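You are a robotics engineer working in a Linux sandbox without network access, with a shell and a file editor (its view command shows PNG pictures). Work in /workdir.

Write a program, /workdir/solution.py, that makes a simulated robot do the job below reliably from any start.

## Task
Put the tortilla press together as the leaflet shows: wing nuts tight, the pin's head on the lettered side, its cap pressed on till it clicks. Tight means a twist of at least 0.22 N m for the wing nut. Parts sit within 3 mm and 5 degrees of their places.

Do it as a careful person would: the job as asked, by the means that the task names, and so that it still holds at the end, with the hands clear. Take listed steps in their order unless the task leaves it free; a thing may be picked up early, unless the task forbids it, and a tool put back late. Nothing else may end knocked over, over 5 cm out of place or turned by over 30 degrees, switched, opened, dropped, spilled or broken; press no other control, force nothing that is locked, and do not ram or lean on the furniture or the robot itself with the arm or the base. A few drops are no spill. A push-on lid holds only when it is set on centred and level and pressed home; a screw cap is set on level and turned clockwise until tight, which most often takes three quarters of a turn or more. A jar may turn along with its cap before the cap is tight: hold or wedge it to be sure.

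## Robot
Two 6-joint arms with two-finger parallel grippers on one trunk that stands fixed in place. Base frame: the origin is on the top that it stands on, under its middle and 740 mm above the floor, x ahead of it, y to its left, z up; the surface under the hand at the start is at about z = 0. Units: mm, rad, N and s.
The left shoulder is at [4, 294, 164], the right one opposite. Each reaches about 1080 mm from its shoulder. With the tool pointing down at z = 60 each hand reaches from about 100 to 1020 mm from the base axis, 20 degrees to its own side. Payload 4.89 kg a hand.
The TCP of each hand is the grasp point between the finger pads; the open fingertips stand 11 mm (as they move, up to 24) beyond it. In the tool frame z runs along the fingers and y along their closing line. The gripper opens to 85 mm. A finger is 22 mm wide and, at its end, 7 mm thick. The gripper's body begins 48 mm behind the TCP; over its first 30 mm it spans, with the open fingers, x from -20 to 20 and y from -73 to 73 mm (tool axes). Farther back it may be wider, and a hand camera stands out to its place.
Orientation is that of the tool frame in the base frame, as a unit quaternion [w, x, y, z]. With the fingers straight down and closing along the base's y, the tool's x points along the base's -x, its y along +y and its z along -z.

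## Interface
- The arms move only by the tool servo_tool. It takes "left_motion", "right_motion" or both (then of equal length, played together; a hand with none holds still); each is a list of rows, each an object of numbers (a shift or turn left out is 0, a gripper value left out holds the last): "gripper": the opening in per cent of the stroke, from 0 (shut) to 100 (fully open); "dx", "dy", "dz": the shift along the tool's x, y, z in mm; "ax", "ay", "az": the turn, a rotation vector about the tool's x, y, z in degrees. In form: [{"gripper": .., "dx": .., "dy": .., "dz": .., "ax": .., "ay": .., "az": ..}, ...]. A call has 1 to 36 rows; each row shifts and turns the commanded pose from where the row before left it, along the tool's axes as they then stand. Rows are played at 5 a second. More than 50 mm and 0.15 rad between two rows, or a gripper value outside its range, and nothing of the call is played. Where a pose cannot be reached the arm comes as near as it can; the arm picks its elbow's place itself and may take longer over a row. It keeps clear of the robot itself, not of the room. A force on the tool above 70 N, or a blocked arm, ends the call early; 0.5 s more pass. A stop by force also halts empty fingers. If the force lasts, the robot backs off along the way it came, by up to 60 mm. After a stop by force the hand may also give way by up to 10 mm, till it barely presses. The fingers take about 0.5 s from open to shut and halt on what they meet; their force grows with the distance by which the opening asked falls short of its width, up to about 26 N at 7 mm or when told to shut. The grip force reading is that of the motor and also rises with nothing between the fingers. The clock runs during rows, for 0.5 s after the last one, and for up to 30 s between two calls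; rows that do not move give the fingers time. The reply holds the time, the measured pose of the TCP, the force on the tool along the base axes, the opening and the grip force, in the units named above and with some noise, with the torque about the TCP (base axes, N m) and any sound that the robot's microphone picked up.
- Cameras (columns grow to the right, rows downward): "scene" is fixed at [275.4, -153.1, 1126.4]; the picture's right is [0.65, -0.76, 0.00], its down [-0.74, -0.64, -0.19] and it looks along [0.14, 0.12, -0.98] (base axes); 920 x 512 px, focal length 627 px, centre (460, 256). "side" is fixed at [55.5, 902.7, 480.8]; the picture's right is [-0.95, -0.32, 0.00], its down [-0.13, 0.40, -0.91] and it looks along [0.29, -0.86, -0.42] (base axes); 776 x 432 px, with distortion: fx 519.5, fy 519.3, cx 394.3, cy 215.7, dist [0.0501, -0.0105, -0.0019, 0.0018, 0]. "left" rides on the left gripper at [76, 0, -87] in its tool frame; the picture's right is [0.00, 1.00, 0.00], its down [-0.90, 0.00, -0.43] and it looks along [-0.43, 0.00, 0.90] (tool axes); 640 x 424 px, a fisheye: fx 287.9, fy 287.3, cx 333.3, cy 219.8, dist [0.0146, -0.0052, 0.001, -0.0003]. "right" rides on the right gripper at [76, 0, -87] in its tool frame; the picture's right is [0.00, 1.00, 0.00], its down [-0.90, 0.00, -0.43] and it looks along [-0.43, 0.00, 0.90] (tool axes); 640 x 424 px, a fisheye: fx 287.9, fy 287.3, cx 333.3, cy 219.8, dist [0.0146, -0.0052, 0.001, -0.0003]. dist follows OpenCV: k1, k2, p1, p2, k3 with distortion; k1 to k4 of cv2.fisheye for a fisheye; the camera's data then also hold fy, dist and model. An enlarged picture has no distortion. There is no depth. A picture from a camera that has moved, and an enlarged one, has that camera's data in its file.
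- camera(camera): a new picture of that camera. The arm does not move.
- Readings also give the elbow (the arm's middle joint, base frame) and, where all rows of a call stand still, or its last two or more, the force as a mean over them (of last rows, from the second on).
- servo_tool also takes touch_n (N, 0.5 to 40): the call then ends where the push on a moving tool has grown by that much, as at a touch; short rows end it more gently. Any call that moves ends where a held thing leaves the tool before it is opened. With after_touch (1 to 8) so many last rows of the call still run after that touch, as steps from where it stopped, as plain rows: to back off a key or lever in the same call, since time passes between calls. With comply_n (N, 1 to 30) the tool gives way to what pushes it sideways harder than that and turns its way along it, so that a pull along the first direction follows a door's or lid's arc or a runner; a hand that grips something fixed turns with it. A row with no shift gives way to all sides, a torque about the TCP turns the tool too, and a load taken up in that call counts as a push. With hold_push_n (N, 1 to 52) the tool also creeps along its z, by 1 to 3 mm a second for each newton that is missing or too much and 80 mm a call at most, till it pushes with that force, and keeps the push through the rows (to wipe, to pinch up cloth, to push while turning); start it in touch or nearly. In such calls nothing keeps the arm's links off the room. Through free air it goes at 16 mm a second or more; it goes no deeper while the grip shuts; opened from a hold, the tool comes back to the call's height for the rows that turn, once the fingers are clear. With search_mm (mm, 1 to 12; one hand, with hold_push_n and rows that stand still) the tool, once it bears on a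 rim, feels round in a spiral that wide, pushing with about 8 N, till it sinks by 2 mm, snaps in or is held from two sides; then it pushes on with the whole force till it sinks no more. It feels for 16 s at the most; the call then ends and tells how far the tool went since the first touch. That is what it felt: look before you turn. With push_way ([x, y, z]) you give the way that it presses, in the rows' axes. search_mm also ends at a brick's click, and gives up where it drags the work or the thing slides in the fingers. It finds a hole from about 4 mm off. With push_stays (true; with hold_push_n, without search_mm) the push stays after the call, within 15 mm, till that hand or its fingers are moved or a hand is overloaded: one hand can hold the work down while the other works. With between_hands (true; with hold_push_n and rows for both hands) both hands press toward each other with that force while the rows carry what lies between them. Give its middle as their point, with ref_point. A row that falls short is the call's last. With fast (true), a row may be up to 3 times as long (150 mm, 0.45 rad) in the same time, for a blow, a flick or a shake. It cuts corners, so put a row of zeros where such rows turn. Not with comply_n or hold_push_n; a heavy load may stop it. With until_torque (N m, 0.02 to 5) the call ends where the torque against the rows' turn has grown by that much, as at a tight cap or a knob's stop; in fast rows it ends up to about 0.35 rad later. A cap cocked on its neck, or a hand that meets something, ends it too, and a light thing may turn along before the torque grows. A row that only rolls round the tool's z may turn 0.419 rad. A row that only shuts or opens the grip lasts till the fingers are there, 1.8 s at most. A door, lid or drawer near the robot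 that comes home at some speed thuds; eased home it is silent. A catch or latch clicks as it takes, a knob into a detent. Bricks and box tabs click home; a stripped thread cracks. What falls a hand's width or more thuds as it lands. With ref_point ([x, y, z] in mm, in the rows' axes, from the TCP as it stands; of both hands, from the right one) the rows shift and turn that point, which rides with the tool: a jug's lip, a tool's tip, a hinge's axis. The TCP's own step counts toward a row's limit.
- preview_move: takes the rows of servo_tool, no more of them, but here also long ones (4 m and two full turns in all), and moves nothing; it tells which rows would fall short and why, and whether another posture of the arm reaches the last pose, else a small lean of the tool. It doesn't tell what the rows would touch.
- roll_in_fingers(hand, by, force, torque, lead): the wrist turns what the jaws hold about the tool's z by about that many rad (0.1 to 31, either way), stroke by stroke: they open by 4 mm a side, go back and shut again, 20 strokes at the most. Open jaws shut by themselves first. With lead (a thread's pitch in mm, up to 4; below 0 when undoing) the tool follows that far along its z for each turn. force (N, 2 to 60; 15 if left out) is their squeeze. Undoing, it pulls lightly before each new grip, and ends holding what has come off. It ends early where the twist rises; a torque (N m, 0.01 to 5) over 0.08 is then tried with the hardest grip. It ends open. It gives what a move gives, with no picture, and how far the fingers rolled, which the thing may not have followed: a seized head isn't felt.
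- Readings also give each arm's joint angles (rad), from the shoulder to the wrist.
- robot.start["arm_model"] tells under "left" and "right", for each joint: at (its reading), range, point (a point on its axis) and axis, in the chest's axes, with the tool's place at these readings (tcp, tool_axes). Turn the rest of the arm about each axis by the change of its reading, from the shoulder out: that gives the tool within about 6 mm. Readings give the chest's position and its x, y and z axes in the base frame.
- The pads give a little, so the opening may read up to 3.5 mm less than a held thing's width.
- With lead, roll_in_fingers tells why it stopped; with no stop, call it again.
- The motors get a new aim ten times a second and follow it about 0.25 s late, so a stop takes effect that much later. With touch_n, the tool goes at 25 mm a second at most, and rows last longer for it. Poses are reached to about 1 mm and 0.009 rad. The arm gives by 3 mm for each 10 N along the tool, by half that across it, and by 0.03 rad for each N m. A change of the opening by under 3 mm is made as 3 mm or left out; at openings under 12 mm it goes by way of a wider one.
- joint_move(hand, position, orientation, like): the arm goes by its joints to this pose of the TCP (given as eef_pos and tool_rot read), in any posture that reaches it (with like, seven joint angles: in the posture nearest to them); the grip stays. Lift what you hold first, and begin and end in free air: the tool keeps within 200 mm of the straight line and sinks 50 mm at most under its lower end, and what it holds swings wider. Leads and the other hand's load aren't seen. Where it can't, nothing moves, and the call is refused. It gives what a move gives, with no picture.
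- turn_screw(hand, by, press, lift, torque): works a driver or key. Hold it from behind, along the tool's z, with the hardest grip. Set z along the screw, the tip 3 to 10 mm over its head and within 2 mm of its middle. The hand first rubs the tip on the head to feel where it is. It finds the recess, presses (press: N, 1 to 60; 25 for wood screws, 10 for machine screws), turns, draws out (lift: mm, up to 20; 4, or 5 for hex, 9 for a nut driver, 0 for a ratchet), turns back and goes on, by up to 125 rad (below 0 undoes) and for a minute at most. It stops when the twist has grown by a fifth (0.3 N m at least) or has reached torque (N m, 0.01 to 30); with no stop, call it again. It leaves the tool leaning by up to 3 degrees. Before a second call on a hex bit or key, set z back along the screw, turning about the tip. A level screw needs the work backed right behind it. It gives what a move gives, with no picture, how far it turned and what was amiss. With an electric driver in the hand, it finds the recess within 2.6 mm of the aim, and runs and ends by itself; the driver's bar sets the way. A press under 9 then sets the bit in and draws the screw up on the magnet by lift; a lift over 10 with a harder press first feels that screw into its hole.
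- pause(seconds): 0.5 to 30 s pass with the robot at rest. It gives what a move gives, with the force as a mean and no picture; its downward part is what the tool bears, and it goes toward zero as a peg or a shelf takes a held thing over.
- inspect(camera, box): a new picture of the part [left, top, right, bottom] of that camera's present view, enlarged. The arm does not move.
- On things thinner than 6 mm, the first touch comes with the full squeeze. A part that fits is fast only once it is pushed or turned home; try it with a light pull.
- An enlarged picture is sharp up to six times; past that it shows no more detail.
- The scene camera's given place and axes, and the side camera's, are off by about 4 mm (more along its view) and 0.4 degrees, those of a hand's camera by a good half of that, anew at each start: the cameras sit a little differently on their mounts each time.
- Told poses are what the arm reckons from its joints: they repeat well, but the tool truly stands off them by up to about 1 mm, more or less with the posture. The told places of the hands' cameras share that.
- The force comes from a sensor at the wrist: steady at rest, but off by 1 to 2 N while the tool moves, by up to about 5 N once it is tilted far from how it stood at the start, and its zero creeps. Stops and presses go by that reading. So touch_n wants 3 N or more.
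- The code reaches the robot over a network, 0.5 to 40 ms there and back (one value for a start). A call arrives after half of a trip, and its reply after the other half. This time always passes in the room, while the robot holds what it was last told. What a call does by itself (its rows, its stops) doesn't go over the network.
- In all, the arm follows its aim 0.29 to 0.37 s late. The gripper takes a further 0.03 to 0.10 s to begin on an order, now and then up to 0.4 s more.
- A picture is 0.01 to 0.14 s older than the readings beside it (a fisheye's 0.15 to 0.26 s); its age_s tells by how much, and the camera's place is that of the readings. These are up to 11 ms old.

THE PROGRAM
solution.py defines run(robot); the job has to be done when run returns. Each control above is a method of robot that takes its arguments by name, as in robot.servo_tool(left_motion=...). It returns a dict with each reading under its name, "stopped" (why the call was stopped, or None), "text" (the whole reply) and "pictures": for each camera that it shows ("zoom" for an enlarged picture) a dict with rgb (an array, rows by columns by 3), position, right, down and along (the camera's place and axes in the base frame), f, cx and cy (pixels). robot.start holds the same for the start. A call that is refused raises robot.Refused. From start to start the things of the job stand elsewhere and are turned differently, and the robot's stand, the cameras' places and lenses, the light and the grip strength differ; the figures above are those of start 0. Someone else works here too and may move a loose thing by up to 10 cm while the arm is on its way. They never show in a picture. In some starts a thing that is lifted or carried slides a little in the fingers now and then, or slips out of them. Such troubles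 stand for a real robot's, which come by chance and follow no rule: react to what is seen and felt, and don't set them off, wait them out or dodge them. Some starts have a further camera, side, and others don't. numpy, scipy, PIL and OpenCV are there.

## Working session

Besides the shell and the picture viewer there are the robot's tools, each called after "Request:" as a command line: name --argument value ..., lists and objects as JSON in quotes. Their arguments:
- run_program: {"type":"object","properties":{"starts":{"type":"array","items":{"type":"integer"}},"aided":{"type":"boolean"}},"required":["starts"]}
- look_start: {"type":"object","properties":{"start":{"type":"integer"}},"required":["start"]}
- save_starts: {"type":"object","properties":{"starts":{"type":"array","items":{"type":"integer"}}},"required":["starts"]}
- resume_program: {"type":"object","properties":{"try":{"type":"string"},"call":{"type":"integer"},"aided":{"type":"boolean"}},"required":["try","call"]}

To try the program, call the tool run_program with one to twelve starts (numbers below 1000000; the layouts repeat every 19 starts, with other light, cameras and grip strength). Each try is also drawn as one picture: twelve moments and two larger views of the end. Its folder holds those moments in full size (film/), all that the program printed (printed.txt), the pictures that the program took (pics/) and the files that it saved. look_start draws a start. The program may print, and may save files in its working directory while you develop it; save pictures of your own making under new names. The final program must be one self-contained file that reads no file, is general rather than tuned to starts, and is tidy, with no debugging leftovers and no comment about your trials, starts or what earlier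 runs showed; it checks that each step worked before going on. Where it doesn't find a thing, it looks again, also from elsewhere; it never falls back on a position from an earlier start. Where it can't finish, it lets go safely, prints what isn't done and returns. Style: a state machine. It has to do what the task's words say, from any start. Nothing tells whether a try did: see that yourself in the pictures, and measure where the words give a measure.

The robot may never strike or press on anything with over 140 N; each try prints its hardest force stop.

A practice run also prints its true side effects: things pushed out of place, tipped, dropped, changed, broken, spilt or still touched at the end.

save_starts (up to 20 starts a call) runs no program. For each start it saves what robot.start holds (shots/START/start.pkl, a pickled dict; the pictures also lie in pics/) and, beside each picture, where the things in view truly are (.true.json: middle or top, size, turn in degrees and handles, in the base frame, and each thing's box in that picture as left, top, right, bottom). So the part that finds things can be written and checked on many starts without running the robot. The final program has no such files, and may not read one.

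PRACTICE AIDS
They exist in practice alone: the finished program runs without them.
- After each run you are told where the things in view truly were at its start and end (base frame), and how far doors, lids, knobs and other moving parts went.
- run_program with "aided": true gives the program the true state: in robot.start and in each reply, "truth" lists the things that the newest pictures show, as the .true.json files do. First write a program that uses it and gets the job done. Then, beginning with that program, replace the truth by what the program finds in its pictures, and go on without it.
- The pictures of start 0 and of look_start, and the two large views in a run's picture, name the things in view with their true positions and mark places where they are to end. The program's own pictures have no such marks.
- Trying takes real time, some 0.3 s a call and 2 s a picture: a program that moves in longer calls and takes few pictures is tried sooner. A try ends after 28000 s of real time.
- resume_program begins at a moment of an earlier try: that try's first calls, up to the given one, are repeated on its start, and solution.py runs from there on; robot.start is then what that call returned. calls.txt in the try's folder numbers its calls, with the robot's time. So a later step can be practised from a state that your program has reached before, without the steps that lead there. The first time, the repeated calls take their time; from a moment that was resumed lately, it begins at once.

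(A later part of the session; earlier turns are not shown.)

```bash
cd /workdir && wc -l src/*.py && cat src/l_job.py
```

```text
   217 src/a_geom.py
   151 src/b_shapes.py
   223 src/c_vision.py
    87 src/d_kin.py
    77 src/e_room.py
   246 src/f_arm.py
    61 src/g_eyes.py
   274 src/h_find.py
   200 src/i_grip.py
    99 src/j_places.py
   254 src/k_skills.py
   333 src/l_job.py
  2222 total


# ---------------------------------------------------------------- the job

PARKED = {"left": upright((346, 420, 450)), "right": upright((346, -380, 450))}
STATIONS = {"right": (-200, 0, -380), "left": (220, 420)}
STATION_SHIFTS = ((0, 0, 0), (50, 75, 0), (-40, -70, -30))
FIXTURES = ("base", "leaflet", *BOARDS)
LARGE = ("base", "plate", *BOARDS, "leaflet", "lever")
LARGE_SUPPORT = 0.35
PLACE_MM, PLACE_DEGREES = 2.8, 4.8
MOST_SETBACKS, MOST_MISSES, MOST_STAGINGS = 6, 3, 5


class Job:
    """The state machine. Each state is a method that returns the next one, or None at the end."""

    def __init__(self, robot):
        self.robot, self.room = robot, Room()
        self.arms = [Arm(robot, name, self.room) for name in PARKED]
        self.arms[0].partner, self.arms[1].partner = self.arms[::-1]
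        self.places = press_places()
        self.place = self.thing = self.plan = self.twin = self.idle = None
        self.sights, self.ruled_out = [], []
        self.ready = self.staging = False
        self.surveys = self.setbacks = self.misses = self.stagings = 0

    def run(self):
        state = self.get_ready
        while state:
            try:
                state = state()
            except (Trouble, self.robot.Refused) as trouble:
                print(f"setback: {trouble}")
                self.setbacks += 1
                state = self.recover if self.setbacks < MOST_SETBACKS + 3 else self.report

    # What the states share

    @property
    def base(self):
        return self.room.first("base")

    @property
    def way(self):
        return self.base.pose[:3, :3] @ self.place.way

    @property
    def placed(self):
        return [place.thing for place in self.places if place.thing]

    def goal(self, back):
        """The tool pose that has the load so far back from its place, along its way in."""
        return moved(self.base.pose @ self.place.pose @ self.twin @ inverse(self.plan.arm.hold), -back * self.way)

    def move_base(self, pose):
        change = pose @ inverse(self.base.pose)
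        for thing in self.placed + [self.base]:
            thing.pose = change @ thing.pose

    def park(self, arm):
        if gap(arm.pose, PARKED[arm.name])[0] > 10:
            arm.travel(PARKED[arm.name])

    def use(self, arm):
        self.park(arm.partner)
        return arm

    def arm_near(self, thing):
        for arm in sorted(self.arms, key=lambda arm: np.linalg.norm(arm.linkage.foot[:2] - thing.middle[:2])):
            if any(True for _ in viewpoints(self.use(arm), thing.middle, 160, Z, 0, arm.joints, thing)):
                return arm
        raise Trouble(f"neither hand has a sight of the {thing.kind}")

    def neighbours(self, thing, distance):
        return [other for other in self.room.things if other.kind in WANTED and other not in (thing, *self.placed)
                and thing.shape.distance(carry(inverse(thing.pose), [other.middle]), other.shape.radius) < distance]

    def take_sights(self, arm, near):
        """Look at the landmark of the place from two sides."""
        self.sights = []
        for point in carry(self.base.pose, self.place.sights):
            if abs(self.way[2]) > 0.5:
                self.sights += look_twice(arm, point, 90, near)
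            else:
                self.sights += [look(arm, point, 90, Z - slope * self.way, near=near) for slope in (0.15, 1.0)]
        self.move_base(locate_base(self.base, self.place, self.sights))

    def goals(self, place):
        return [self.base.pose @ place.pose @ twin for twin in place.twins]

    def suit_hold(self, arm):
        """Where the load has slid in the fingers, choose anew how the hand stands at the place."""
        distance, degrees = gap(self.plan.grip.tool @ arm.hold, frame())
        if distance > 1.5 or degrees > 2.5:
            grip = Grip(inverse(arm.hold), self.plan.grip.point, self.plan.grip.width, 0.0)
            stance = fit_for_placing(self.thing.kind, grip) and best_stance(
                arm, grip, self.goals(self.place), rate_placing(self.place, self.room, self.thing), 60)
            if not stance:
                raise Trouble(f"the {self.thing.kind} has slid too far in the fingers")
            self.plan.grip, self.plan.put = grip, stance
        self.twin = inverse(self.base.pose @ self.place.pose) @ self.plan.put.part

    def sits_right(self, place, thing):
        distance, degrees = misplacement(place, self.base, thing.pose)
        print("verify", place.name, round(distance, 1), round(degrees, 1), untwist(inverse(self.base.pose @ place.pose) @ thing.pose)[:3])
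        return distance < PLACE_MM and degrees < PLACE_DEGREES

    # Finding the things

    def get_ready(self):
        left, right = self.arms
        self.room.things[:] = [Thing("unseen", frame())]
        reach = beads(np.vstack([left.body(), right.body()]))
        self.park(left)
        right.travel(upright((346, STATIONS["right"][0], 450)))
        for arm in self.arms:
            calibrate(arm)
        picture = self.robot.camera(camera="right")["pictures"]["right"]
        # Where the table shows no edge, a wall may stand just beyond the room that the arms took up.
        self.room.right = -(table_edge(picture, right.eye(), -Y, np.arange(200, 660, 8.0)[:, None] * X)
                            or np.max(reach[:, 3] - reach[:, 1]) + 60)
        self.room.front = (table_edge(picture, right.eye(), X, np.arange(-560, -240, 6.0)[:, None] * Y)
                           or np.max(reach[:, 3] + reach[:, 0]) + 30)
        self.ready = True
        return self.survey

    def survey(self):
        room, views = self.room, []
        for arm in self.arms[::-1]:
            self.use(arm).open()
            for y in STATIONS[arm.name]:
                station = moved(upright((346, y, 450)), STATION_SHIFTS[self.surveys % len(STATION_SHIFTS)])
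                arm.travel(station if arm.reaches(station) is not None else upright((346, y, 450)))
                views.append(arm.picture((203, 0, 463, 258)))
        self.surveys += 1
        room.things[:] = [thing for thing in room.things if thing in self.placed or thing.kind in FIXTURES]
        for kind in LARGE:
            known = room.first(kind)
            if known in self.placed or (known and still_there(known, views, LARGE_SUPPORT)):
                continue
            room.things[:] = [thing for thing in room.things if thing is not known]
            share, pose = find_leaflet(views, room) if kind == "leaflet" else find_flat(kind, views, room)
            if known or share > LARGE_SUPPORT:
                room.things.append(known or Thing(kind, pose))
            if known and share > LARGE_SUPPORT:
                if kind == "base":
                    self.move_base(pose)
                known.pose = pose
        find_small(views, room, self.ruled_out)
        if missing_small(room) and self.ruled_out:
            self.ruled_out.clear()
            find_small(views, room, self.ruled_out)
        if self.surveys < len(STATION_SHIFTS) and not all(map(room.first, FIXTURES)):
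            return self.survey
        return self.choose

    # Bringing a part to the press

    def choose(self):
        self.place = next((place for place in self.places if not place.thing), None)
        if self.place is None:
            return self.finish
        loose = [thing for thing in self.room.all(self.place.kind) if thing not in self.placed]
        if not loose or not self.base:
            raise Trouble(f"the {self.place.kind if self.base else 'base'} was not found")
        self.thing = loose[self.setbacks // 2 % len(loose)]
        return self.inspect

    def inspect(self):
        arm = self.arm_near(self.thing)
        arm.open()
        near = self.neighbours(self.thing, 25) if self.thing.kind in WANTED else []
        for other in near:
            if not other.examined:
                examine(arm, other)
        if examine(arm, self.thing) < SURE[self.thing.kind]:
            self.ruled_out.append((self.thing.kind, self.thing.middle))
            raise Trouble(f"a close look does not show the {self.thing.kind}")
        return self.make_plan

    def make_plan(self):
        """Plan the part's way to its place; failing that, to a handier spot, or a neighbour's out of the way."""
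        for arm in self.arms:
            self.park(arm)
        thing, place = self.thing, self.place
        self.plan = plan_move(self.arms, [grip for grip in GRIPS[thing.kind] if fit_for_placing(thing.kind, grip)],
                              lies_of(thing), rate_taking, self.goals(place), rate_placing(place, self.room, thing))
        self.staging = self.plan is None
        if not self.staging:
            return self.sight_place
        self.stagings += 1
        for self.thing in [thing] + self.neighbours(thing, 40) if self.stagings <= MOST_STAGINGS else []:
            self.plan = plan_rest(self.arms, self.thing)
            if self.plan:
                return self.pick
        raise Trouble(f"no way to take the {thing.kind}")

    def sight_place(self):
        arm, before = self.plan.arm, self.base.pose
        arm.open()
        self.take_sights(arm, arm.linkage.solve(self.plan.put.tool))
        self.plan.put.part = self.base.pose @ inverse(before) @ self.plan.put.part
        return self.pick

    def pick(self):
        take(self.plan.arm, self.thing, self.plan.grip, self.plan.take)
        if self.staging:
            return self.stage
        self.misses = 0
        self.suit_hold(self.plan.arm)
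        return self.align

    def stage(self):
        set_down(self.plan.arm, self.plan.put)
        return self.choose

    def align(self):
        arm, place = self.plan.arm, self.place
        arm.travel(self.goal(place.entry + place.hover))
        measure_hold(arm, self.plan.grip)
        self.plan.put.part = self.base.pose @ place.pose @ self.twin
        self.suit_hold(arm)
        if gap(arm.pose, self.goal(place.entry + place.hover))[1] > 6:
            return self.align
        views = [arm.zoom(point, 50) for point in carry(self.base.pose, place.sights)]
        self.move_base(locate_base(self.base, place, self.sights + views))
        return self.back_pin if place.kind == "cap" else self.insert

    def back_pin(self):
        arm = self.plan.arm
        tool = backing(arm.partner, self.room.first("pin"), [self.goal(-5), arm.pose])[1]
        if tool is None:
            raise Trouble("the other hand has no room to back the pin")
        arm.partner.shut()
        arm.partner.travel(moved(tool, 12 * self.way))
        self.idle = arm.partner.force
        if abs(lower(arm.partner, tool, -self.way, 3.5, 8)) > 7:
            raise Trouble("the other hand did not meet the pin's head")
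        return self.insert

    def insert(self):
        arm, place = self.plan.arm, self.place
        arm.settle(self.goal(place.entry + 3), carry(arm.hold, place.key), self.way)
        self.idle = arm.force, self.idle
        short = lower(arm, self.goal(0), self.way, 4 if place.kind in ("washer", "nut", "cap") else 7, 1.5)
        print("short", short)
        if short > place.slack and place.kind not in ("plate", "lever", "cap"):
            short = feel_round(arm, self.goal(0), self.way)
            print("short after search", short)
        if short > place.slack:
            return self.back_out
        return {"nut": self.screw, "cap": self.press}.get(place.kind, self.let_go)

    def back_out(self):
        arm, place = self.plan.arm, self.place
        arm.glide(moved(arm.pose, self.way * shortfall(arm, self.goal(place.entry + place.hover), self.way)), 5)
        if place.kind == "cap":
            arm.partner.glide(moved(arm.partner.pose, 12 * self.way), 4)
        self.misses += 1
        if self.misses >= MOST_MISSES or self.thing.shape.radius > 100:
            raise Trouble(f"the {place.name} does not go in")
        self.take_sights(self.use(arm), arm.joints)
        return self.align

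    def screw(self):
        arm, seat = self.plan.arm, (self.base.pose @ self.place.pose)[:3, 3]
        if not start_thread(arm):
            return self.back_out
        tight = screw_down(arm, seat)
        self.thing.pose = frame(seat) @ turn(Z, heading(arm.pose[:3, 0]))
        release(arm, STROKE_OPENING)
        return self.verify if tight else self.finish

    def press(self):
        arm = self.plan.arm
        if not press_together(arm, self.goal(0), self.way, self.idle):
            return self.back_out
        arm.partner.glide(moved(arm.partner.pose, 12 * self.way), 4)
        return self.let_go

    def let_go(self):
        release(self.plan.arm, self.plan.put.opening)
        self.thing.pose = self.base.pose @ self.place.pose @ self.twin
        return self.verify

    def verify(self):
        arm, place, thing = self.use(self.plan.arm), self.place, self.thing
        arm.open()
        self.take_sights(arm, arm.joints)
        starts = [thing.pose @ turn(Z, yaw) for yaw in ((0, 15, 30, -15) if place.kind == "nut" else (0,))]
        share, thing.pose = best_fit(thing, starts, self.sights, (3, 3, 2), (3, 3, 1, 1, 1, 5))
        print("   share", round(share, 2))
        if share < SURE[thing.kind] - 0.1 or not self.sits_right(place, thing):
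            if examine(arm, thing) < SURE[thing.kind]:
                raise Trouble(f"the {place.name} is not at its place")
            if not self.sits_right(place, thing):
                if place.kind in ("nut", "pin", "cap"):
                    return self.finish
                self.setbacks += 1
                return self.make_plan if self.setbacks < MOST_SETBACKS else self.finish
        place.thing = thing
        self.setbacks = self.stagings = 0
        return self.choose

    # Ending a step that went wrong, and the job

    def recover(self):
        """Put back what a hand holds, and draw both hands away."""
        for arm in self.arms:
            if arm.load:
                set_down(arm, self.plan.take)
            elif arm.reaches(arm.pose) is None:
                release(arm)
        if self.setbacks >= MOST_SETBACKS:
            return self.finish
        return self.survey if self.ready else self.get_ready

    def finish(self):
        self.setbacks = max(self.setbacks, MOST_SETBACKS)
        for arm in self.arms:
            self.park(arm)
        return self.report

    def report(self):
        for place in self.places:
            if not place.thing:
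                print(f"not done: the {place.name}")
        return None


def run(robot):
    Job(robot).run()
```

```bash
cd /workdir && cat src/k_skills.py
```

```text
# ---------------------------------------------------------------- looking closely

# Where to look at a part, as points in its frame and the size round them.
DETAILS = {"plate": [((0, 52, 9), 70), ((0, -52, 9), 70), ((BAR_X, 0, 30), 170)],
           "lever": [((10, 0, 0), 80), ((70, 0, 0), 110)], "pin": [((0, 0, 15), 60), ((0, 0, 70), 70)]}


def details(thing):
    whole = [(thing.shape.centre, 2 * thing.shape.radius + 24)]
    return [(carry(thing.pose, point), size) for point, size in DETAILS.get(thing.kind, whole)]


def best_fit(thing, starts, views, reach, spread):
    """The best fit of the thing near any of the start poses: (support, pose)."""
    fits = []
    for start in starts:
        pose = slide(thing.shape, [start], views, reach, thing)[0]
        pose = fit_small(thing.kind, pose, views, (3, 2, 1.2, 0.7), thing, spread)
        fits.append((support(thing.shape, pose, views, thing, 0.6), pose))
    return max(fits, key=lambda fit: fit[0])


def examine(arm, thing):
    """Look closely at how a loose thing lies. Gives the share of its edges that the pictures bear out."""
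    if thing.kind == "plate":
        views = look_twice(arm, thing.middle, 270, thing=thing)
        share, pose = best_fit(thing, [thing.pose], views, (10, 10, 10), (4, 4, 4, 2, 2, 3))
    elif thing.kind == "lever":
        aslant = Z + 0.7 * thing.pose[:3, 1] * np.sign(thing.pose[0, 1])
        views = [look(arm, carry(thing.pose, (x, 0, 12)), 110, way, thing=thing)
                 for x, way in ((20, Z), (20, aslant), (218, aslant), (218, Z))]
        middle = shift(*thing.shape.centre)
        starts = [thing.pose @ middle @ spin @ turn(X, roll) @ inverse(middle)
                  for spin in spins(Z, 180) for roll in (0, 8, -8)]
        share, pose = best_fit(thing, starts, views, (8, 8, 10), (4, 4, 4, 6, 6, 3))
    else:
        views = look_twice(arm, thing.middle, 2 * thing.shape.radius + 40, thing=thing)
        fits = [identify(thing.kind, lies, views, thing.middle, (13, 13, 8), 0.9, thing)[0] for lies in LIES[thing.kind]]
        share, pose = max(fits, key=lambda fit: fit[0])
    if share > SURE[thing.kind]:
        thing.pose, thing.examined = pose, True
        for board in arm.room.things:
            if board.kind in BOARDS and thing.shape.radius < 30:
                board.pose = refine([(board.shape, view) for view in views], board.pose, frame(thing.middle),
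                                    (0.3, 0.3, 0.1, 0.01, 0.01, 0.05), (3, 2, 1.2), board)
    return share


def confirm(arm, thing):
    """From just above, see that the thing still lies where it was, and sharpen its pose."""
    views = [arm.zoom(point, size + 10) for point, size in details(thing)]
    share, pose = best_fit(thing, [thing.pose], views, (4, 4, 0), (3, 3, 0.1, 0.2, 0.2, 3))
    if share < SURE[thing.kind] - 0.1:
        raise Trouble(f"the {thing.kind} is no longer where it was seen")
    thing.pose = pose


def measure_hold(arm, grip):
    """See how the load sits between the fingers, where it may have slid or swung."""
    load = arm.load
    views = [arm.zoom(point, size) for point, size in details(load)]
    sights, pinch = [(load.shape, view) for view in views], shift(*carry(inverse(grip.tool), grip.point))
    pivot = arm.pose @ pinch

    def fit(start, spread):
        pose = refine(sights, start, pivot, spread, (3, 2, 1.2, 0.7, 0.5), load)
        return support(load.shape, pose, views, load, 0.5), pose

    share, pose = fit(load.pose, (2, 0.2, 0.25, 0.5, 1, 1))
    if share < SURE[load.kind] + 0.1:
        starts = [pivot @ turn(Y, swing) @ shift(aside, 0, out) @ inverse(pivot) @ load.pose
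                  for swing in (0, 4, -4, 10, -10, 20, -20, 35, -35) for aside in (0, 4, -4) for out in (0, 4)]
        starts.sort(key=lambda start: -support(load.shape, start, views, load, 1.5))
        looser = max((fit(start, (3, 0.3, 3, 1, 8, 2)) for start in starts[:8]), key=lambda entry: entry[0])
        share, pose = looser if looser[0] > share + 0.06 else (share, pose)
    if share < SURE[load.kind] - 0.2:
        raise Trouble(f"the {load.kind} does not sit in the fingers as it should")
    arm.hold, load.pose = inverse(arm.pose) @ pose, pose


def locate_base(base, place, views):
    """The base's pose, most closely at the landmark of this place."""
    pivot = base.pose @ shift(*place.sights.mean(0))
    rough = slide(base.shape, [base.pose], views, (9, 9, 2), base)[0]
    rough = refine([(base.shape, view) for view in views], rough, pivot, (3, 3, 1, 0.01, 0.01, 0.5), (3, 2, 1.2), base)
    spread = (1, 1, 1, 0.01, 0.01, 0.5 if len(place.sights) > 1 else 0.01)
    fits = []
    for start in (base.pose, rough):
        pose = slide(place.landmark, [start], views, (2.4, 2.4, 2.4), base, 0.3)[0]
        pose = refine([(place.landmark, view) for view in views], pose, pivot, spread, (0.8, 0.5, 0.4), base)
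        fits.append((support(place.landmark, pose, views, base, 0.35), pose))
    share, pose = max(fits, key=lambda fit: fit[0])
    if share < 0.45:
        raise Trouble("the base is not where it was seen")
    return pose


def misplacement(place, base, pose):
    """By how many mm and degrees a part at this pose is off its place."""
    target, centre = base.pose @ place.pose, SHAPES[place.kind].centre
    distance = max(np.linalg.norm(carry(target, point) - carry(pose, point)) for point in (centre, (0, 0, 0)))
    if len(place.twins) > 2:
        return distance, min(angle(pose[:3, 2], (target @ twin)[:3, 2]) for twin in place.twins)
    return distance, min(gap(pose, target @ twin)[1] for twin in place.twins)


# ---------------------------------------------------------------- taking and letting go

def shortfall(arm, goal, way):
    return float((goal[:3, 3] - arm.pose[:3, 3]) @ way)


def lower(arm, goal, way, force=5.0, beyond=0.0):
    """Go along the way to the goal, or till a touch. Gives the mm by which the hand stayed short."""
    touched = arm.feel(way * (shortfall(arm, goal, way) + beyond), force)
    short = shortfall(arm, goal, way)
    if touched:
        arm.glide(moved(arm.pose, -0.5 * way))
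    return short


def feel_round(arm, goal, way):
    """With the load on a rim, feel for the hole and push it in. Gives the mm by which the hand stayed short."""
    arm.call([{}, {}], hold_push_n=9, search_mm=3, push_way=(way @ arm.pose[:3, :3]).tolist())
    return shortfall(arm, goal, way)


def take(arm, thing, grip, stance):
    """Grip the thing and lift it."""
    spin = inverse(thing.pose) @ stance.part
    way = approach_way(stance.tool)
    arm.open(max(stance.opening, 44))
    arm.travel(moved(stance.tool, -45 * way))
    confirm(arm, thing)
    stance.part = thing.pose @ spin
    tool = stance.part @ grip.tool
    arm.open(stance.opening)
    arm.settle(moved(tool, -22 * way), (0, 0, 15), way, 0.6)
    if lower(arm, tool, way) > 2.5:
        raise Trouble(f"the fingers met something on their way to the {thing.kind}")
    arm.shut()
    if not max(grip.width - 4.5, 0.8) < arm.width < grip.width + 3:
        raise Trouble(f"the fingers did not close on the {thing.kind}")
    astray = twist(untwist(inverse(arm.pose) @ tool) * (1, 0, 1, 0, 1, 0))
    arm.load, arm.hold, arm.held_width = thing, astray @ inverse(grip.tool), arm.width
    arm.follow(between(arm.pose, moved(arm.pose, -10 * way), 3) + [moved(arm.pose, -back * way) for back in (20, 32, 45)])
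    measure_hold(arm, grip)


def release(arm, opening=0.0):
    """Open the fingers and draw the hand away."""
    way = approach_way(arm.pose)
    arm.load = None
    arm.open(max(opening, arm.width + 6))
    arm.follow([moved(arm.pose, -back * way) for back in (4, 10, 20, 32, 45)])


def set_down(arm, stance):
    """Put the load down where the stance has it, however it now sits in the fingers."""
    thing = arm.load
    tool = moved(stance.tool, carry(stance.part, thing.shape.centre) - carry(stance.tool @ arm.hold, thing.shape.centre))
    arm.travel(moved(tool, 25 * Z))
    lower(arm, tool, -Z, 3.5, 2.0)
    release(arm, stance.opening)
    thing.examined = False


# ---------------------------------------------------------------- fastening

NUT_TORQUE = 0.33
HUB_GRIP_HEIGHT = 29.5
PITCH = 1.0
CAP_FORCE = 32.0
GIVE = 0.22


def start_thread(arm):
    """Give the nut on the stud's tip half a turn. Tells whether the thread then holds it against a light pull."""
    down = -arm.pose[2, :3]
    row = dict(zip(("ax", "ay", "az"), (down * STROKE_TURN / 24).tolist()))
    reply = arm.call([row] * 24 + [{}] * 2, hold_push_n=3, push_way=down.tolist(), until_torque=0.2,
                     ref_point=arm.hold[:3, 3].tolist())
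    pushing = arm.force[2]
    arm.glide(moved(arm.pose, 3.4 * Z), 1.2)
    holds = pushing - arm.force[2] > 5.5
    print("thread", pushing, arm.force, reply["stopped"])
    arm.glide(moved(arm.pose, -2.2 * Z))
    return holds and not reply["stopped"]


def regrip_nut(arm, point, back):
    """Let go of the nut, roll back by so many degrees, and grip it across its hub with the TCP at the point.

    Gives the twist that the wrist reads with nothing in the fingers.
    """
    count = int(back // 23) + 1
    arm.call([{"gripper": 100 * STROKE_OPENING / STROKE}, {}] + [{"az": -back / count}] * count + [{}] * 2)
    idle, square = arm.torque[2], upright(point, heading(-arm.pose[:3, 0]))
    distance, degrees = gap(arm.pose, square)
    rows = rows_through(arm.pose, between(arm.pose, square)) + [{}] * 2 if distance > 0.8 or degrees > 1 else []
    arm.call(rows + [{"gripper": 0}, {}])
    if arm.width < 0.8:
        raise Trouble("the wing nut has come off the stud")
    return idle


def screw_down(arm, seat):
    """Turn the started nut, stroke by stroke, and its last degrees in small steps. Tells whether it got tight."""
    nut, arm.load = arm.load, None
    back = (heading(nut.pose[:3, 0]) - heading(-arm.pose[:3, 0]) - 10) % 180 + 10
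    height, left, snug = nut.pose[2, 3] - seat[2], 0.0, False
    for _ in range(60):
        if left < 3:
            idle = regrip_nut(arm, seat + (max(height, 0) + HUB_GRIP_HEIGHT) * Z, back)
            left, back = left + back, STROKE_TURN
        before, count = heading(arm.pose[:3, 0]), int(left // 15) + 1
        if snug:
            reply = arm.call([{"az": 4}, {}, {}])
        else:
            reply = arm.call([{"az": left / count}] * count + [{}], until_torque=0.1)
        turned = (before - heading(arm.pose[:3, 0]) + 30) % 360 - 30
        left, height = left - turned, height - PITCH * turned / 360
        print("stroke", snug, round(left), round(height, 1), arm.pose[:3, 3] - seat, arm.force, round(arm.torque[2] - idle, 2), arm.width)
        if snug and arm.torque[2] - idle > NUT_TORQUE:
            return True
        snug = bool(reply["stopped"]) or arm.torque[2] - idle > 0.08
    return False


def press_together(arm, goal, way, idle):
    """Push the held cap along the way while the other hand pushes back as hard. Tells whether it clicked.

    Idle are the forces that the two wrists read before they touched.
    """
    hands, ways = (arm, arm.partner), (way, -way)

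    def push_with(force):
        steps = [np.clip(GIVE * (force - push), -8, 2) for push in pushes]
        rows = [rows_through(hand.pose, [moved(hand.pose, step * along)]) + [{}] * 3
                for hand, step, along in zip(hands, steps, ways)]
        heard = str(arm.call(*rows).get("heard"))
        return "snap" in heard or "click" in heard

    clicked = False
    for _ in range(40):
        pushes = [(rest - hand.force) @ along for hand, rest, along in zip(hands, idle, ways)]
        print("press", np.array(pushes), shortfall(arm, goal, way), arm.partner.pose[:3, 3] @ way)
        if clicked or min(pushes) > CAP_FORCE or shortfall(arm, goal, way) < -7:
            break
        clicked = push_with(max(min(pushes), 0) + 4.5)
    push_with(0)
    return clicked
```

```bash
cd /workdir && cat src/j_places.py src/i_grip.py
```

```text
# ---------------------------------------------------------------- the places in the press

# For each part, in mm along its way in: the stretch over which it may meet the press, how far before that it
# hovers to be lined up, and how far short of its place the hand may stay.
ENTRIES = {"plate": (5, 6, 2.2), "block": (36, 24, 2.2), "washer": (12, 24, 4.5), "nut": (10, 24, 8),
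           "lever": (32, 24, 2.2), "pin": (75, 8, 2.2), "cap": (12, 8, 6)}
STROKE_TURN, STROKE_OPENING = 180.0, 46.0


class Place:
    """Where a part goes and the way it comes in, in the base's frame.

    Its key point (in its own frame) has to line up with the landmark, a piece of the base seen at the sight points.
    """

    def __init__(self, name, kind, pose, way, key, landmark, sights):
        self.name, self.kind, self.pose, self.way = name, kind, pose, way
        self.key, self.landmark, self.sights = np.array(key, float), landmark, np.array(sights, float)
        self.entry, self.hover, self.slack = ENTRIES[kind]
        self.twins = spins(Z, 15) if kind == "nut" else TWINS[kind]
        self.thing = None


def press_places():
    """The places in the leaflet's order."""
    tips = {side: (STUD_X, side * STUD_Y, STUD_TOP) for side in SIDES}
    names = {1: "plain", -1: "lettered"}
    places = [Place("top plate", "plate", shift(AXLE_X, 0, BASE_TOP), -Z, (0, 0, 9),
                    Shape([stud_solid(side) for side in SIDES], spacing=0.5), list(tips.values()))]
    for kind, title, x, z, key in (("block", "bearing block", STUD_X - BLOCK_HOLE, BASE_TOP + 12, (BLOCK_HOLE, 0, -12)),
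                                   ("washer", "washer", STUD_X, BLOCK_TOP + 1, (0, 0, 0)),
                                   ("nut", "wing nut", STUD_X, BLOCK_TOP + 2, (0, 0, 0))):
        places += [Place(f"{title} on the {names[side]} side", kind, shift(x, side * STUD_Y, z), -Z, key,
                         STUDS[side], [tips[side]]) for side in SIDES]
    pivot, lying = shift(PIVOT_X, 0, PIVOT_Z), turn(X, -90)
    return places + [
        Place("lever", "lever", pivot, -Z, (0, 0, 0), POST, [(PIVOT_X, 0, 112)]),
        Place("lever pin", "pin", pivot @ lying @ shift(z=-POST_HALF - PIN_HEAD), Y, (0, 0, PIN_LENGTH), POST,
              [(PIVOT_X, -POST_HALF - 7, PIVOT_Z + 5)]),
        Place("pin cap", "cap", pivot @ lying @ shift(z=POST_HALF + 1), -Y, (0, 0, 0), POST,
              [(PIVOT_X, POST_HALF + 7, PIVOT_Z + 5)])]


def placing_path(place, tool, way):
    """The tool poses that putting a part in its place passes through, the last one first."""
    if place.kind == "washer":
        tool = moved(tool, -3 * way)
    path = [moved(tool, -back * way) for back in (0, place.entry / 2, place.entry + 3, place.entry + place.hover)]
    if place.kind == "nut":
        return [moved(tool, 3 * Z) @ turn(Z, degrees) for degrees in np.linspace(STROKE_TURN + 10, 20, 6)] + path[1:]
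    return [moved(tool, 25 * Z)] + path if abs(way[2]) < 0.5 else path


def backing_tools(head):
    """Poses in which shut fingers bear on the pin's head, whose face has this pose."""
    tools = []
    for spin, flip, tilt in product(spins(Z, 20), SIDES, (0, 20, 40, 60)):
        lean = np.radians(tilt)
        corner = np.array([6 * flip, 0, fingertip(0) - (5 if tilt else 9)])
        contact = corner + 5 * np.array([flip * np.cos(lean), 0, np.sin(lean)])
        square = frame(rotation=np.column_stack([flip * Z, -flip * Y, X]))
        tools.append(head @ spin @ square @ turn(Y, flip * tilt) @ shift(*-contact))
    return tools


def backing(arm, pin, partner_tools):
    """The handiest pose for backing the pin while the other hand is at those poses, with its cost."""
    head = levelled("pin", pin.pose)
    others = np.vstack([arm.partner.body(arm.partner.linkage.solve(tool)) for tool in partner_tools])
    for cost, tool in sorted(((awkwardness(arm, tool), tool) for tool in backing_tools(head)),
                             key=lambda option: option[0])[:24]:
        path = [moved(tool, back * head[:3, 2]) for back in (6, 0, -12)]
        if (cost < np.inf and leeway(arm, path, 0, [pin], others) > 1.5
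                and arm.overhead(path[-1], others, 0) is not None):
            return cost, tool
    return np.inf, None


def rate_placing(place, room, thing):
    way = room.first("base").pose[:3, :3] @ place.way

    def rate(arm, grip, tool):
        path = placing_path(place, tool, way)
        openings = ((STROKE_OPENING, 0),) if place.kind == "nut" else ((grip.width + 9, 0), (grip.width + 4, 1))
        if arm.overhead(path[-1], width=grip.width) is None:
            return np.inf, 0
        cost, opening = min((extra + tightness(leeway(arm, path, opening, [thing])), opening)
                            for opening, extra in openings)
        if place.kind == "cap" and cost < np.inf:
            cost += backing(arm.partner, room.first("pin"), [moved(tool, 5 * way), path[-1]])[0]
        return cost, opening
    return rate


def fit_for_placing(kind, grip):
    """A nut has to be held square to be turned."""
    return kind != "nut" or (grip.tool[2, 2] < -0.99 and np.linalg.norm(inverse(grip.tool)[:2, 3]) < 3.8)


# ---------------------------------------------------------------- choosing a grip

ANY_TILT = range(-180, 180, 15)
STEEPEST = 66.0
# The turns that leave a part as it is.
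TWINS = {"plate": [frame()], "block": [frame()], "nut": spins(Z, 180), "lever": spins(X, 180),
         "washer": spins(Z, 15) + [turn(X, 180) @ spin for spin in spins(Z, 15)],
         "pin": spins(Z, 15), "cap": spins(Z, 15)}


class Grip:
    """A way to hold a part: the tool's pose in the part's frame, and the point between the pads."""

    def __init__(self, tool, point, width, cost):
        self.tool, self.point, self.width, self.cost = tool, np.array(point, float), width, cost


def pinches(point, camera, approach, width, pads, tilts=(0,), best_tilt=0, cost=0.0, flip_cost=0.0):
    """Grips about a point, tilted about the closing line. Pads are (aside, how far the tips reach beyond it)."""
    square = frame(point, np.column_stack([camera, np.cross(approach, camera), approach]))
    return [Grip(square @ turn(Z, flip) @ turn(Y, tilt) @ shift(aside, 0, reach - fingertip(width)), point, width,
                 cost + flip_cost * bool(flip) + abs(tilt - best_tilt) / 25 + 0.7 * rank)
            for flip in (0, 180) for tilt in tilts for rank, (aside, reach) in enumerate(pads)]


GRIPS = {
    "plate": pinches((BAR_X, 0, 40), Y, -Z, 24, [(0, 15)]),
    "block": (pinches((BLOCK_HOLE, 0, 0), X, -Z, 24, [(0, 6), (0, 1)], ANY_TILT, flip_cost=0.5)
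              + pinches((0, 0, 0), Y, -Z, 52, [(0, 5), (0, 1), (4, 2), (-4, 2)], ANY_TILT, cost=2)),
    "washer": pinches((0, 0, 0), X, -Z, 20, [(0, 2.6), (0, 0.6)], flip_cost=0.1),
    "nut": (pinches((0, 0, 5), X, -Z, 14, [(0, 2), (4, 2), (-4, 2)], ANY_TILT)
            + pinches((0, 0, 14.3), Y, -Z, 36, [(0, 7), (0, 4), (0, 2), (6, 4), (-6, 4), (7, 3), (-7, 3)], ANY_TILT, cost=1)
            + pinches((0, 0, 14), X, -Z, 4, [(0, 3.5)], cost=2)),
    "lever": [grip for x, cost in ((65, 0), (100, 3), (140, 4), (180, 6))
              for grip in pinches((x, 0, 0), -X, -Z, 22, [(0, 6), (0, 2)], range(-45, 46, 15), cost=cost, flip_cost=2)],
    "pin": pinches((0, 0, 8), Z, X, 22, [(-4, 4), (-6, 3), (-6, 0.5), (0, 5)], range(-45, 46, 15), 45, flip_cost=3),
    "cap": pinches((0, 0, 8), X, -Z, 20, [(3, 4), (0, 4), (-3, 4), (6, 4), (-6, 4), (5, 2), (-5, 2), (0, 1.5)],
                   range(0, 181, 15), 60, flip_cost=0.1) + pinches((0, 0, 8), X, -Z, 20, [(-3, 4), (-6, 4), (-5, 2)],
                                                                   range(-165, 0, 15), -60, cost=1),
}


def levelled(kind, pose):
    """A round part's pose, spun so that its y lies level."""
    across = carry(inverse(frame(rotation=pose[:3, :3])), np.cross(Z, pose[:3, 2]))
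    return pose @ turn(Z, heading(across) - 90) if len(TWINS[kind]) > 2 else pose


def approach_way(tool):
    """The steepest way down that keeps a thing between the open fingers."""
    return unit(tool[2, 1] * tool[:3, 1] - Z)


def awkwardness(arm, tool):
    """How little a tool pose is liked, for its lean and the posture that it takes."""
    if -tool[2, 2] < np.cos(np.radians(STEEPEST)) or (joints := arm.linkage.solve(tool)) is None:
        return np.inf
    reach = np.linalg.norm(tool[:2, 3] - arm.linkage.foot[:2])
    return ((angle(tool[:3, 2], -Z) / 40) ** 2 + 3 * abs(tool[2, 1]) + abs(reach - 450) / 250
            + (joints[5] / 2.6) ** 4 + (np.cos(joints[4]) / 0.75) ** 4)


def leeway(arm, tools, opening, ignore=(), others=None):
    """The hand's least gap to anything at these poses; below zero where the arm cannot pass through them."""
    postures = [arm.reaches(tool, others, with_hand=False, width=opening) for tool in tools]
    if any(joints is None for joints in postures) or np.abs(np.diff(postures, axis=0)).max(initial=0) > 1.2:
        return -1.0
    return min(arm.room.hand_distance(tool, opening, ignore) for tool in tools)


def tightness(room_left):
    return 4 / (min(room_left, 6) + 0.3) if room_left > 0.25 else np.inf


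class Stance:
    """Where a hand takes or sets a part, and how wide it opens there."""

    def __init__(self, cost, part, tool, opening):
        self.cost, self.part, self.tool, self.opening = cost, part, tool, opening


def least_cost(arm, grip, poses):
    return min((awkwardness(arm, pose @ grip.tool) for pose in poses), default=np.inf) + tightness(np.inf)


def best_stance(arm, grip, poses, rate, limit):
    """The best stance with this grip on a part at any of the poses, if one costs less than the limit.

    Rate gives the further cost and the opening for a tool pose.
    """
    rated = [(awkwardness(arm, pose @ grip.tool), pose) for pose in poses]
    best = None
    for cost, pose in sorted(rated, key=lambda entry: entry[0]):
        if cost + tightness(np.inf) >= limit:
            break
        extra, opening = rate(arm, grip, pose @ grip.tool)
        if cost + extra < limit:
            limit = cost + extra
            best = Stance(limit, pose, pose @ grip.tool, opening)
    return best


def rate_taking(arm, grip, tool):
    path = [moved(tool, -back * approach_way(tool)) for back in (0, 10, 22, 45)]
    if arm.overhead(path[-1], width=grip.width + 14) is None:
        return np.inf, 0
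    return min((cost + tightness(leeway(arm, path, grip.width + more)), grip.width + more)
               for more, cost in ((14, 0), (7, 1), (4, 3)))


def lies_of(thing):
    return [levelled(thing.kind, thing.pose) @ twin for twin in TWINS[thing.kind]]


class Plan:
    """How a part gets from where it lies to a pose: which arm, with which grip."""

    def __init__(self, arm, grip, take, put):
        self.arm, self.grip, self.take, self.put = arm, grip, take, put


def plan_move(arms, grips, lies, rate_lying, goals, rate_goal):
    """The best plan that takes a part from one of the lies and puts it at one of the goals, or None."""
    options = []
    for arm, grip in product(arms, grips):
        taking = least_cost(arm, grip, lies)
        if taking < np.inf:
            putting = least_cost(arm, grip, goals)
            options.append((grip.cost + taking + putting, putting, arm, grip))
    best, limit = None, 60.0
    for floor, putting_floor, arm, grip in sorted(options, key=lambda option: option[0]):
        if floor >= limit:
            break
        take = best_stance(arm, grip, lies, rate_lying, limit - grip.cost - putting_floor)
        put = take and best_stance(arm, grip, goals, rate_goal, limit - grip.cost - take.cost)
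        if put:
            best, limit = Plan(arm, grip, take, put), grip.cost + take.cost + put.cost - 0.2
    return best


# ---------------------------------------------------------------- setting a part down to take it anew

# The rolls at which a part may be let go of, the handiest first; it rights itself from a slight one.
# An unhandy roll comes with the one that the part is to be brought to next.
RESTS = {"plate": {0: None}, "lever": {0: None}, "washer": {0: None}, "pin": {95.5: None},
         "block": {0: None, 15: None, -15: None, 90: 15, -90: -15}, "nut": {0: None, 20: None, 114: 20},
         "cap": {0: None, 90: None}}


def free_spots(arms, thing):
    """A few level places for the thing, with room about them and in easy reach."""
    room = arms[0].room
    standing = np.vstack([carry(other.pose, other.shape.skin[other.shape.skin[:, 2] > BOARD_TOP + 1]
                                if other.kind in BOARDS else other.shape.skin)
                          for other in room.things if other is not thing])[:, :2]
    spots = []
    for x, y in product(range(170, 601, 25), range(-475, 476, 25)):
        around = min(np.linalg.norm(standing - (x, y), axis=1).min(),
                     room.wall_distance(np.array([[x, y, 30, 120]]))) - thing.shape.radius
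        reach = min(np.linalg.norm(arm.linkage.foot[:2] - (x, y)) for arm in arms)
        if around > 15:
            way = np.linalg.norm(thing.middle[:2] - (x, y))
            spots.append((abs(reach - 450) / 3 + way / 12 - min(around, 70), x, y))
    chosen = []
    for _, x, y in sorted(spots):
        if len(chosen) < 4 and all(np.linalg.norm(other[:2] - (x, y)) > 70 for other in chosen):
            heights = [room.height(point, [thing]) for point in circle(thing.shape.radius + 6, (x, y), 8)]
            if np.ptp(heights) < 1 and heights[0] < BASE_TOP - 5:
                chosen.append(np.array([x, y, heights[0]]))
    return chosen


def resting_poses(thing, spots, roll):
    lie = levelled(thing.kind, turn(X, roll)) @ shift(*-thing.shape.centre)
    lie = moved(lie, -Z * carry(lie, thing.shape.corners)[:, 2].min())
    return [frame(spot) @ spin @ lie @ twin for spot in spots for spin in spins(Z, 30)
            for twin in TWINS[thing.kind] if len(TWINS[thing.kind]) < 3 or abs(twin[0, 0]) > 0.99]


def rate_resting(thing):
    def rate(arm, grip, tool):
        path = [moved(tool, rise * Z) for rise in (0, 20, 45)]
        return tightness(leeway(arm, path, grip.width + 8, [thing])), grip.width + 8
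    return rate


def plan_rest(arms, thing):
    """The best plan to set the thing down on a free spot, in the handiest way that it can be."""
    spots, grips, rate = free_spots(arms, thing), GRIPS[thing.kind], rate_resting(thing)
    for roll, then in RESTS[thing.kind].items():
        goals = resting_poses(thing, spots, roll)
        if then is not None:
            onward = plan_move(arms, grips, goals, rate, resting_poses(thing, spots, then), rate)
            goals = [onward.take.part] if onward else []
        plan = plan_move(arms, grips, lies_of(thing), rate_taking, goals, rate)
        if plan:
            return plan
    return None
```

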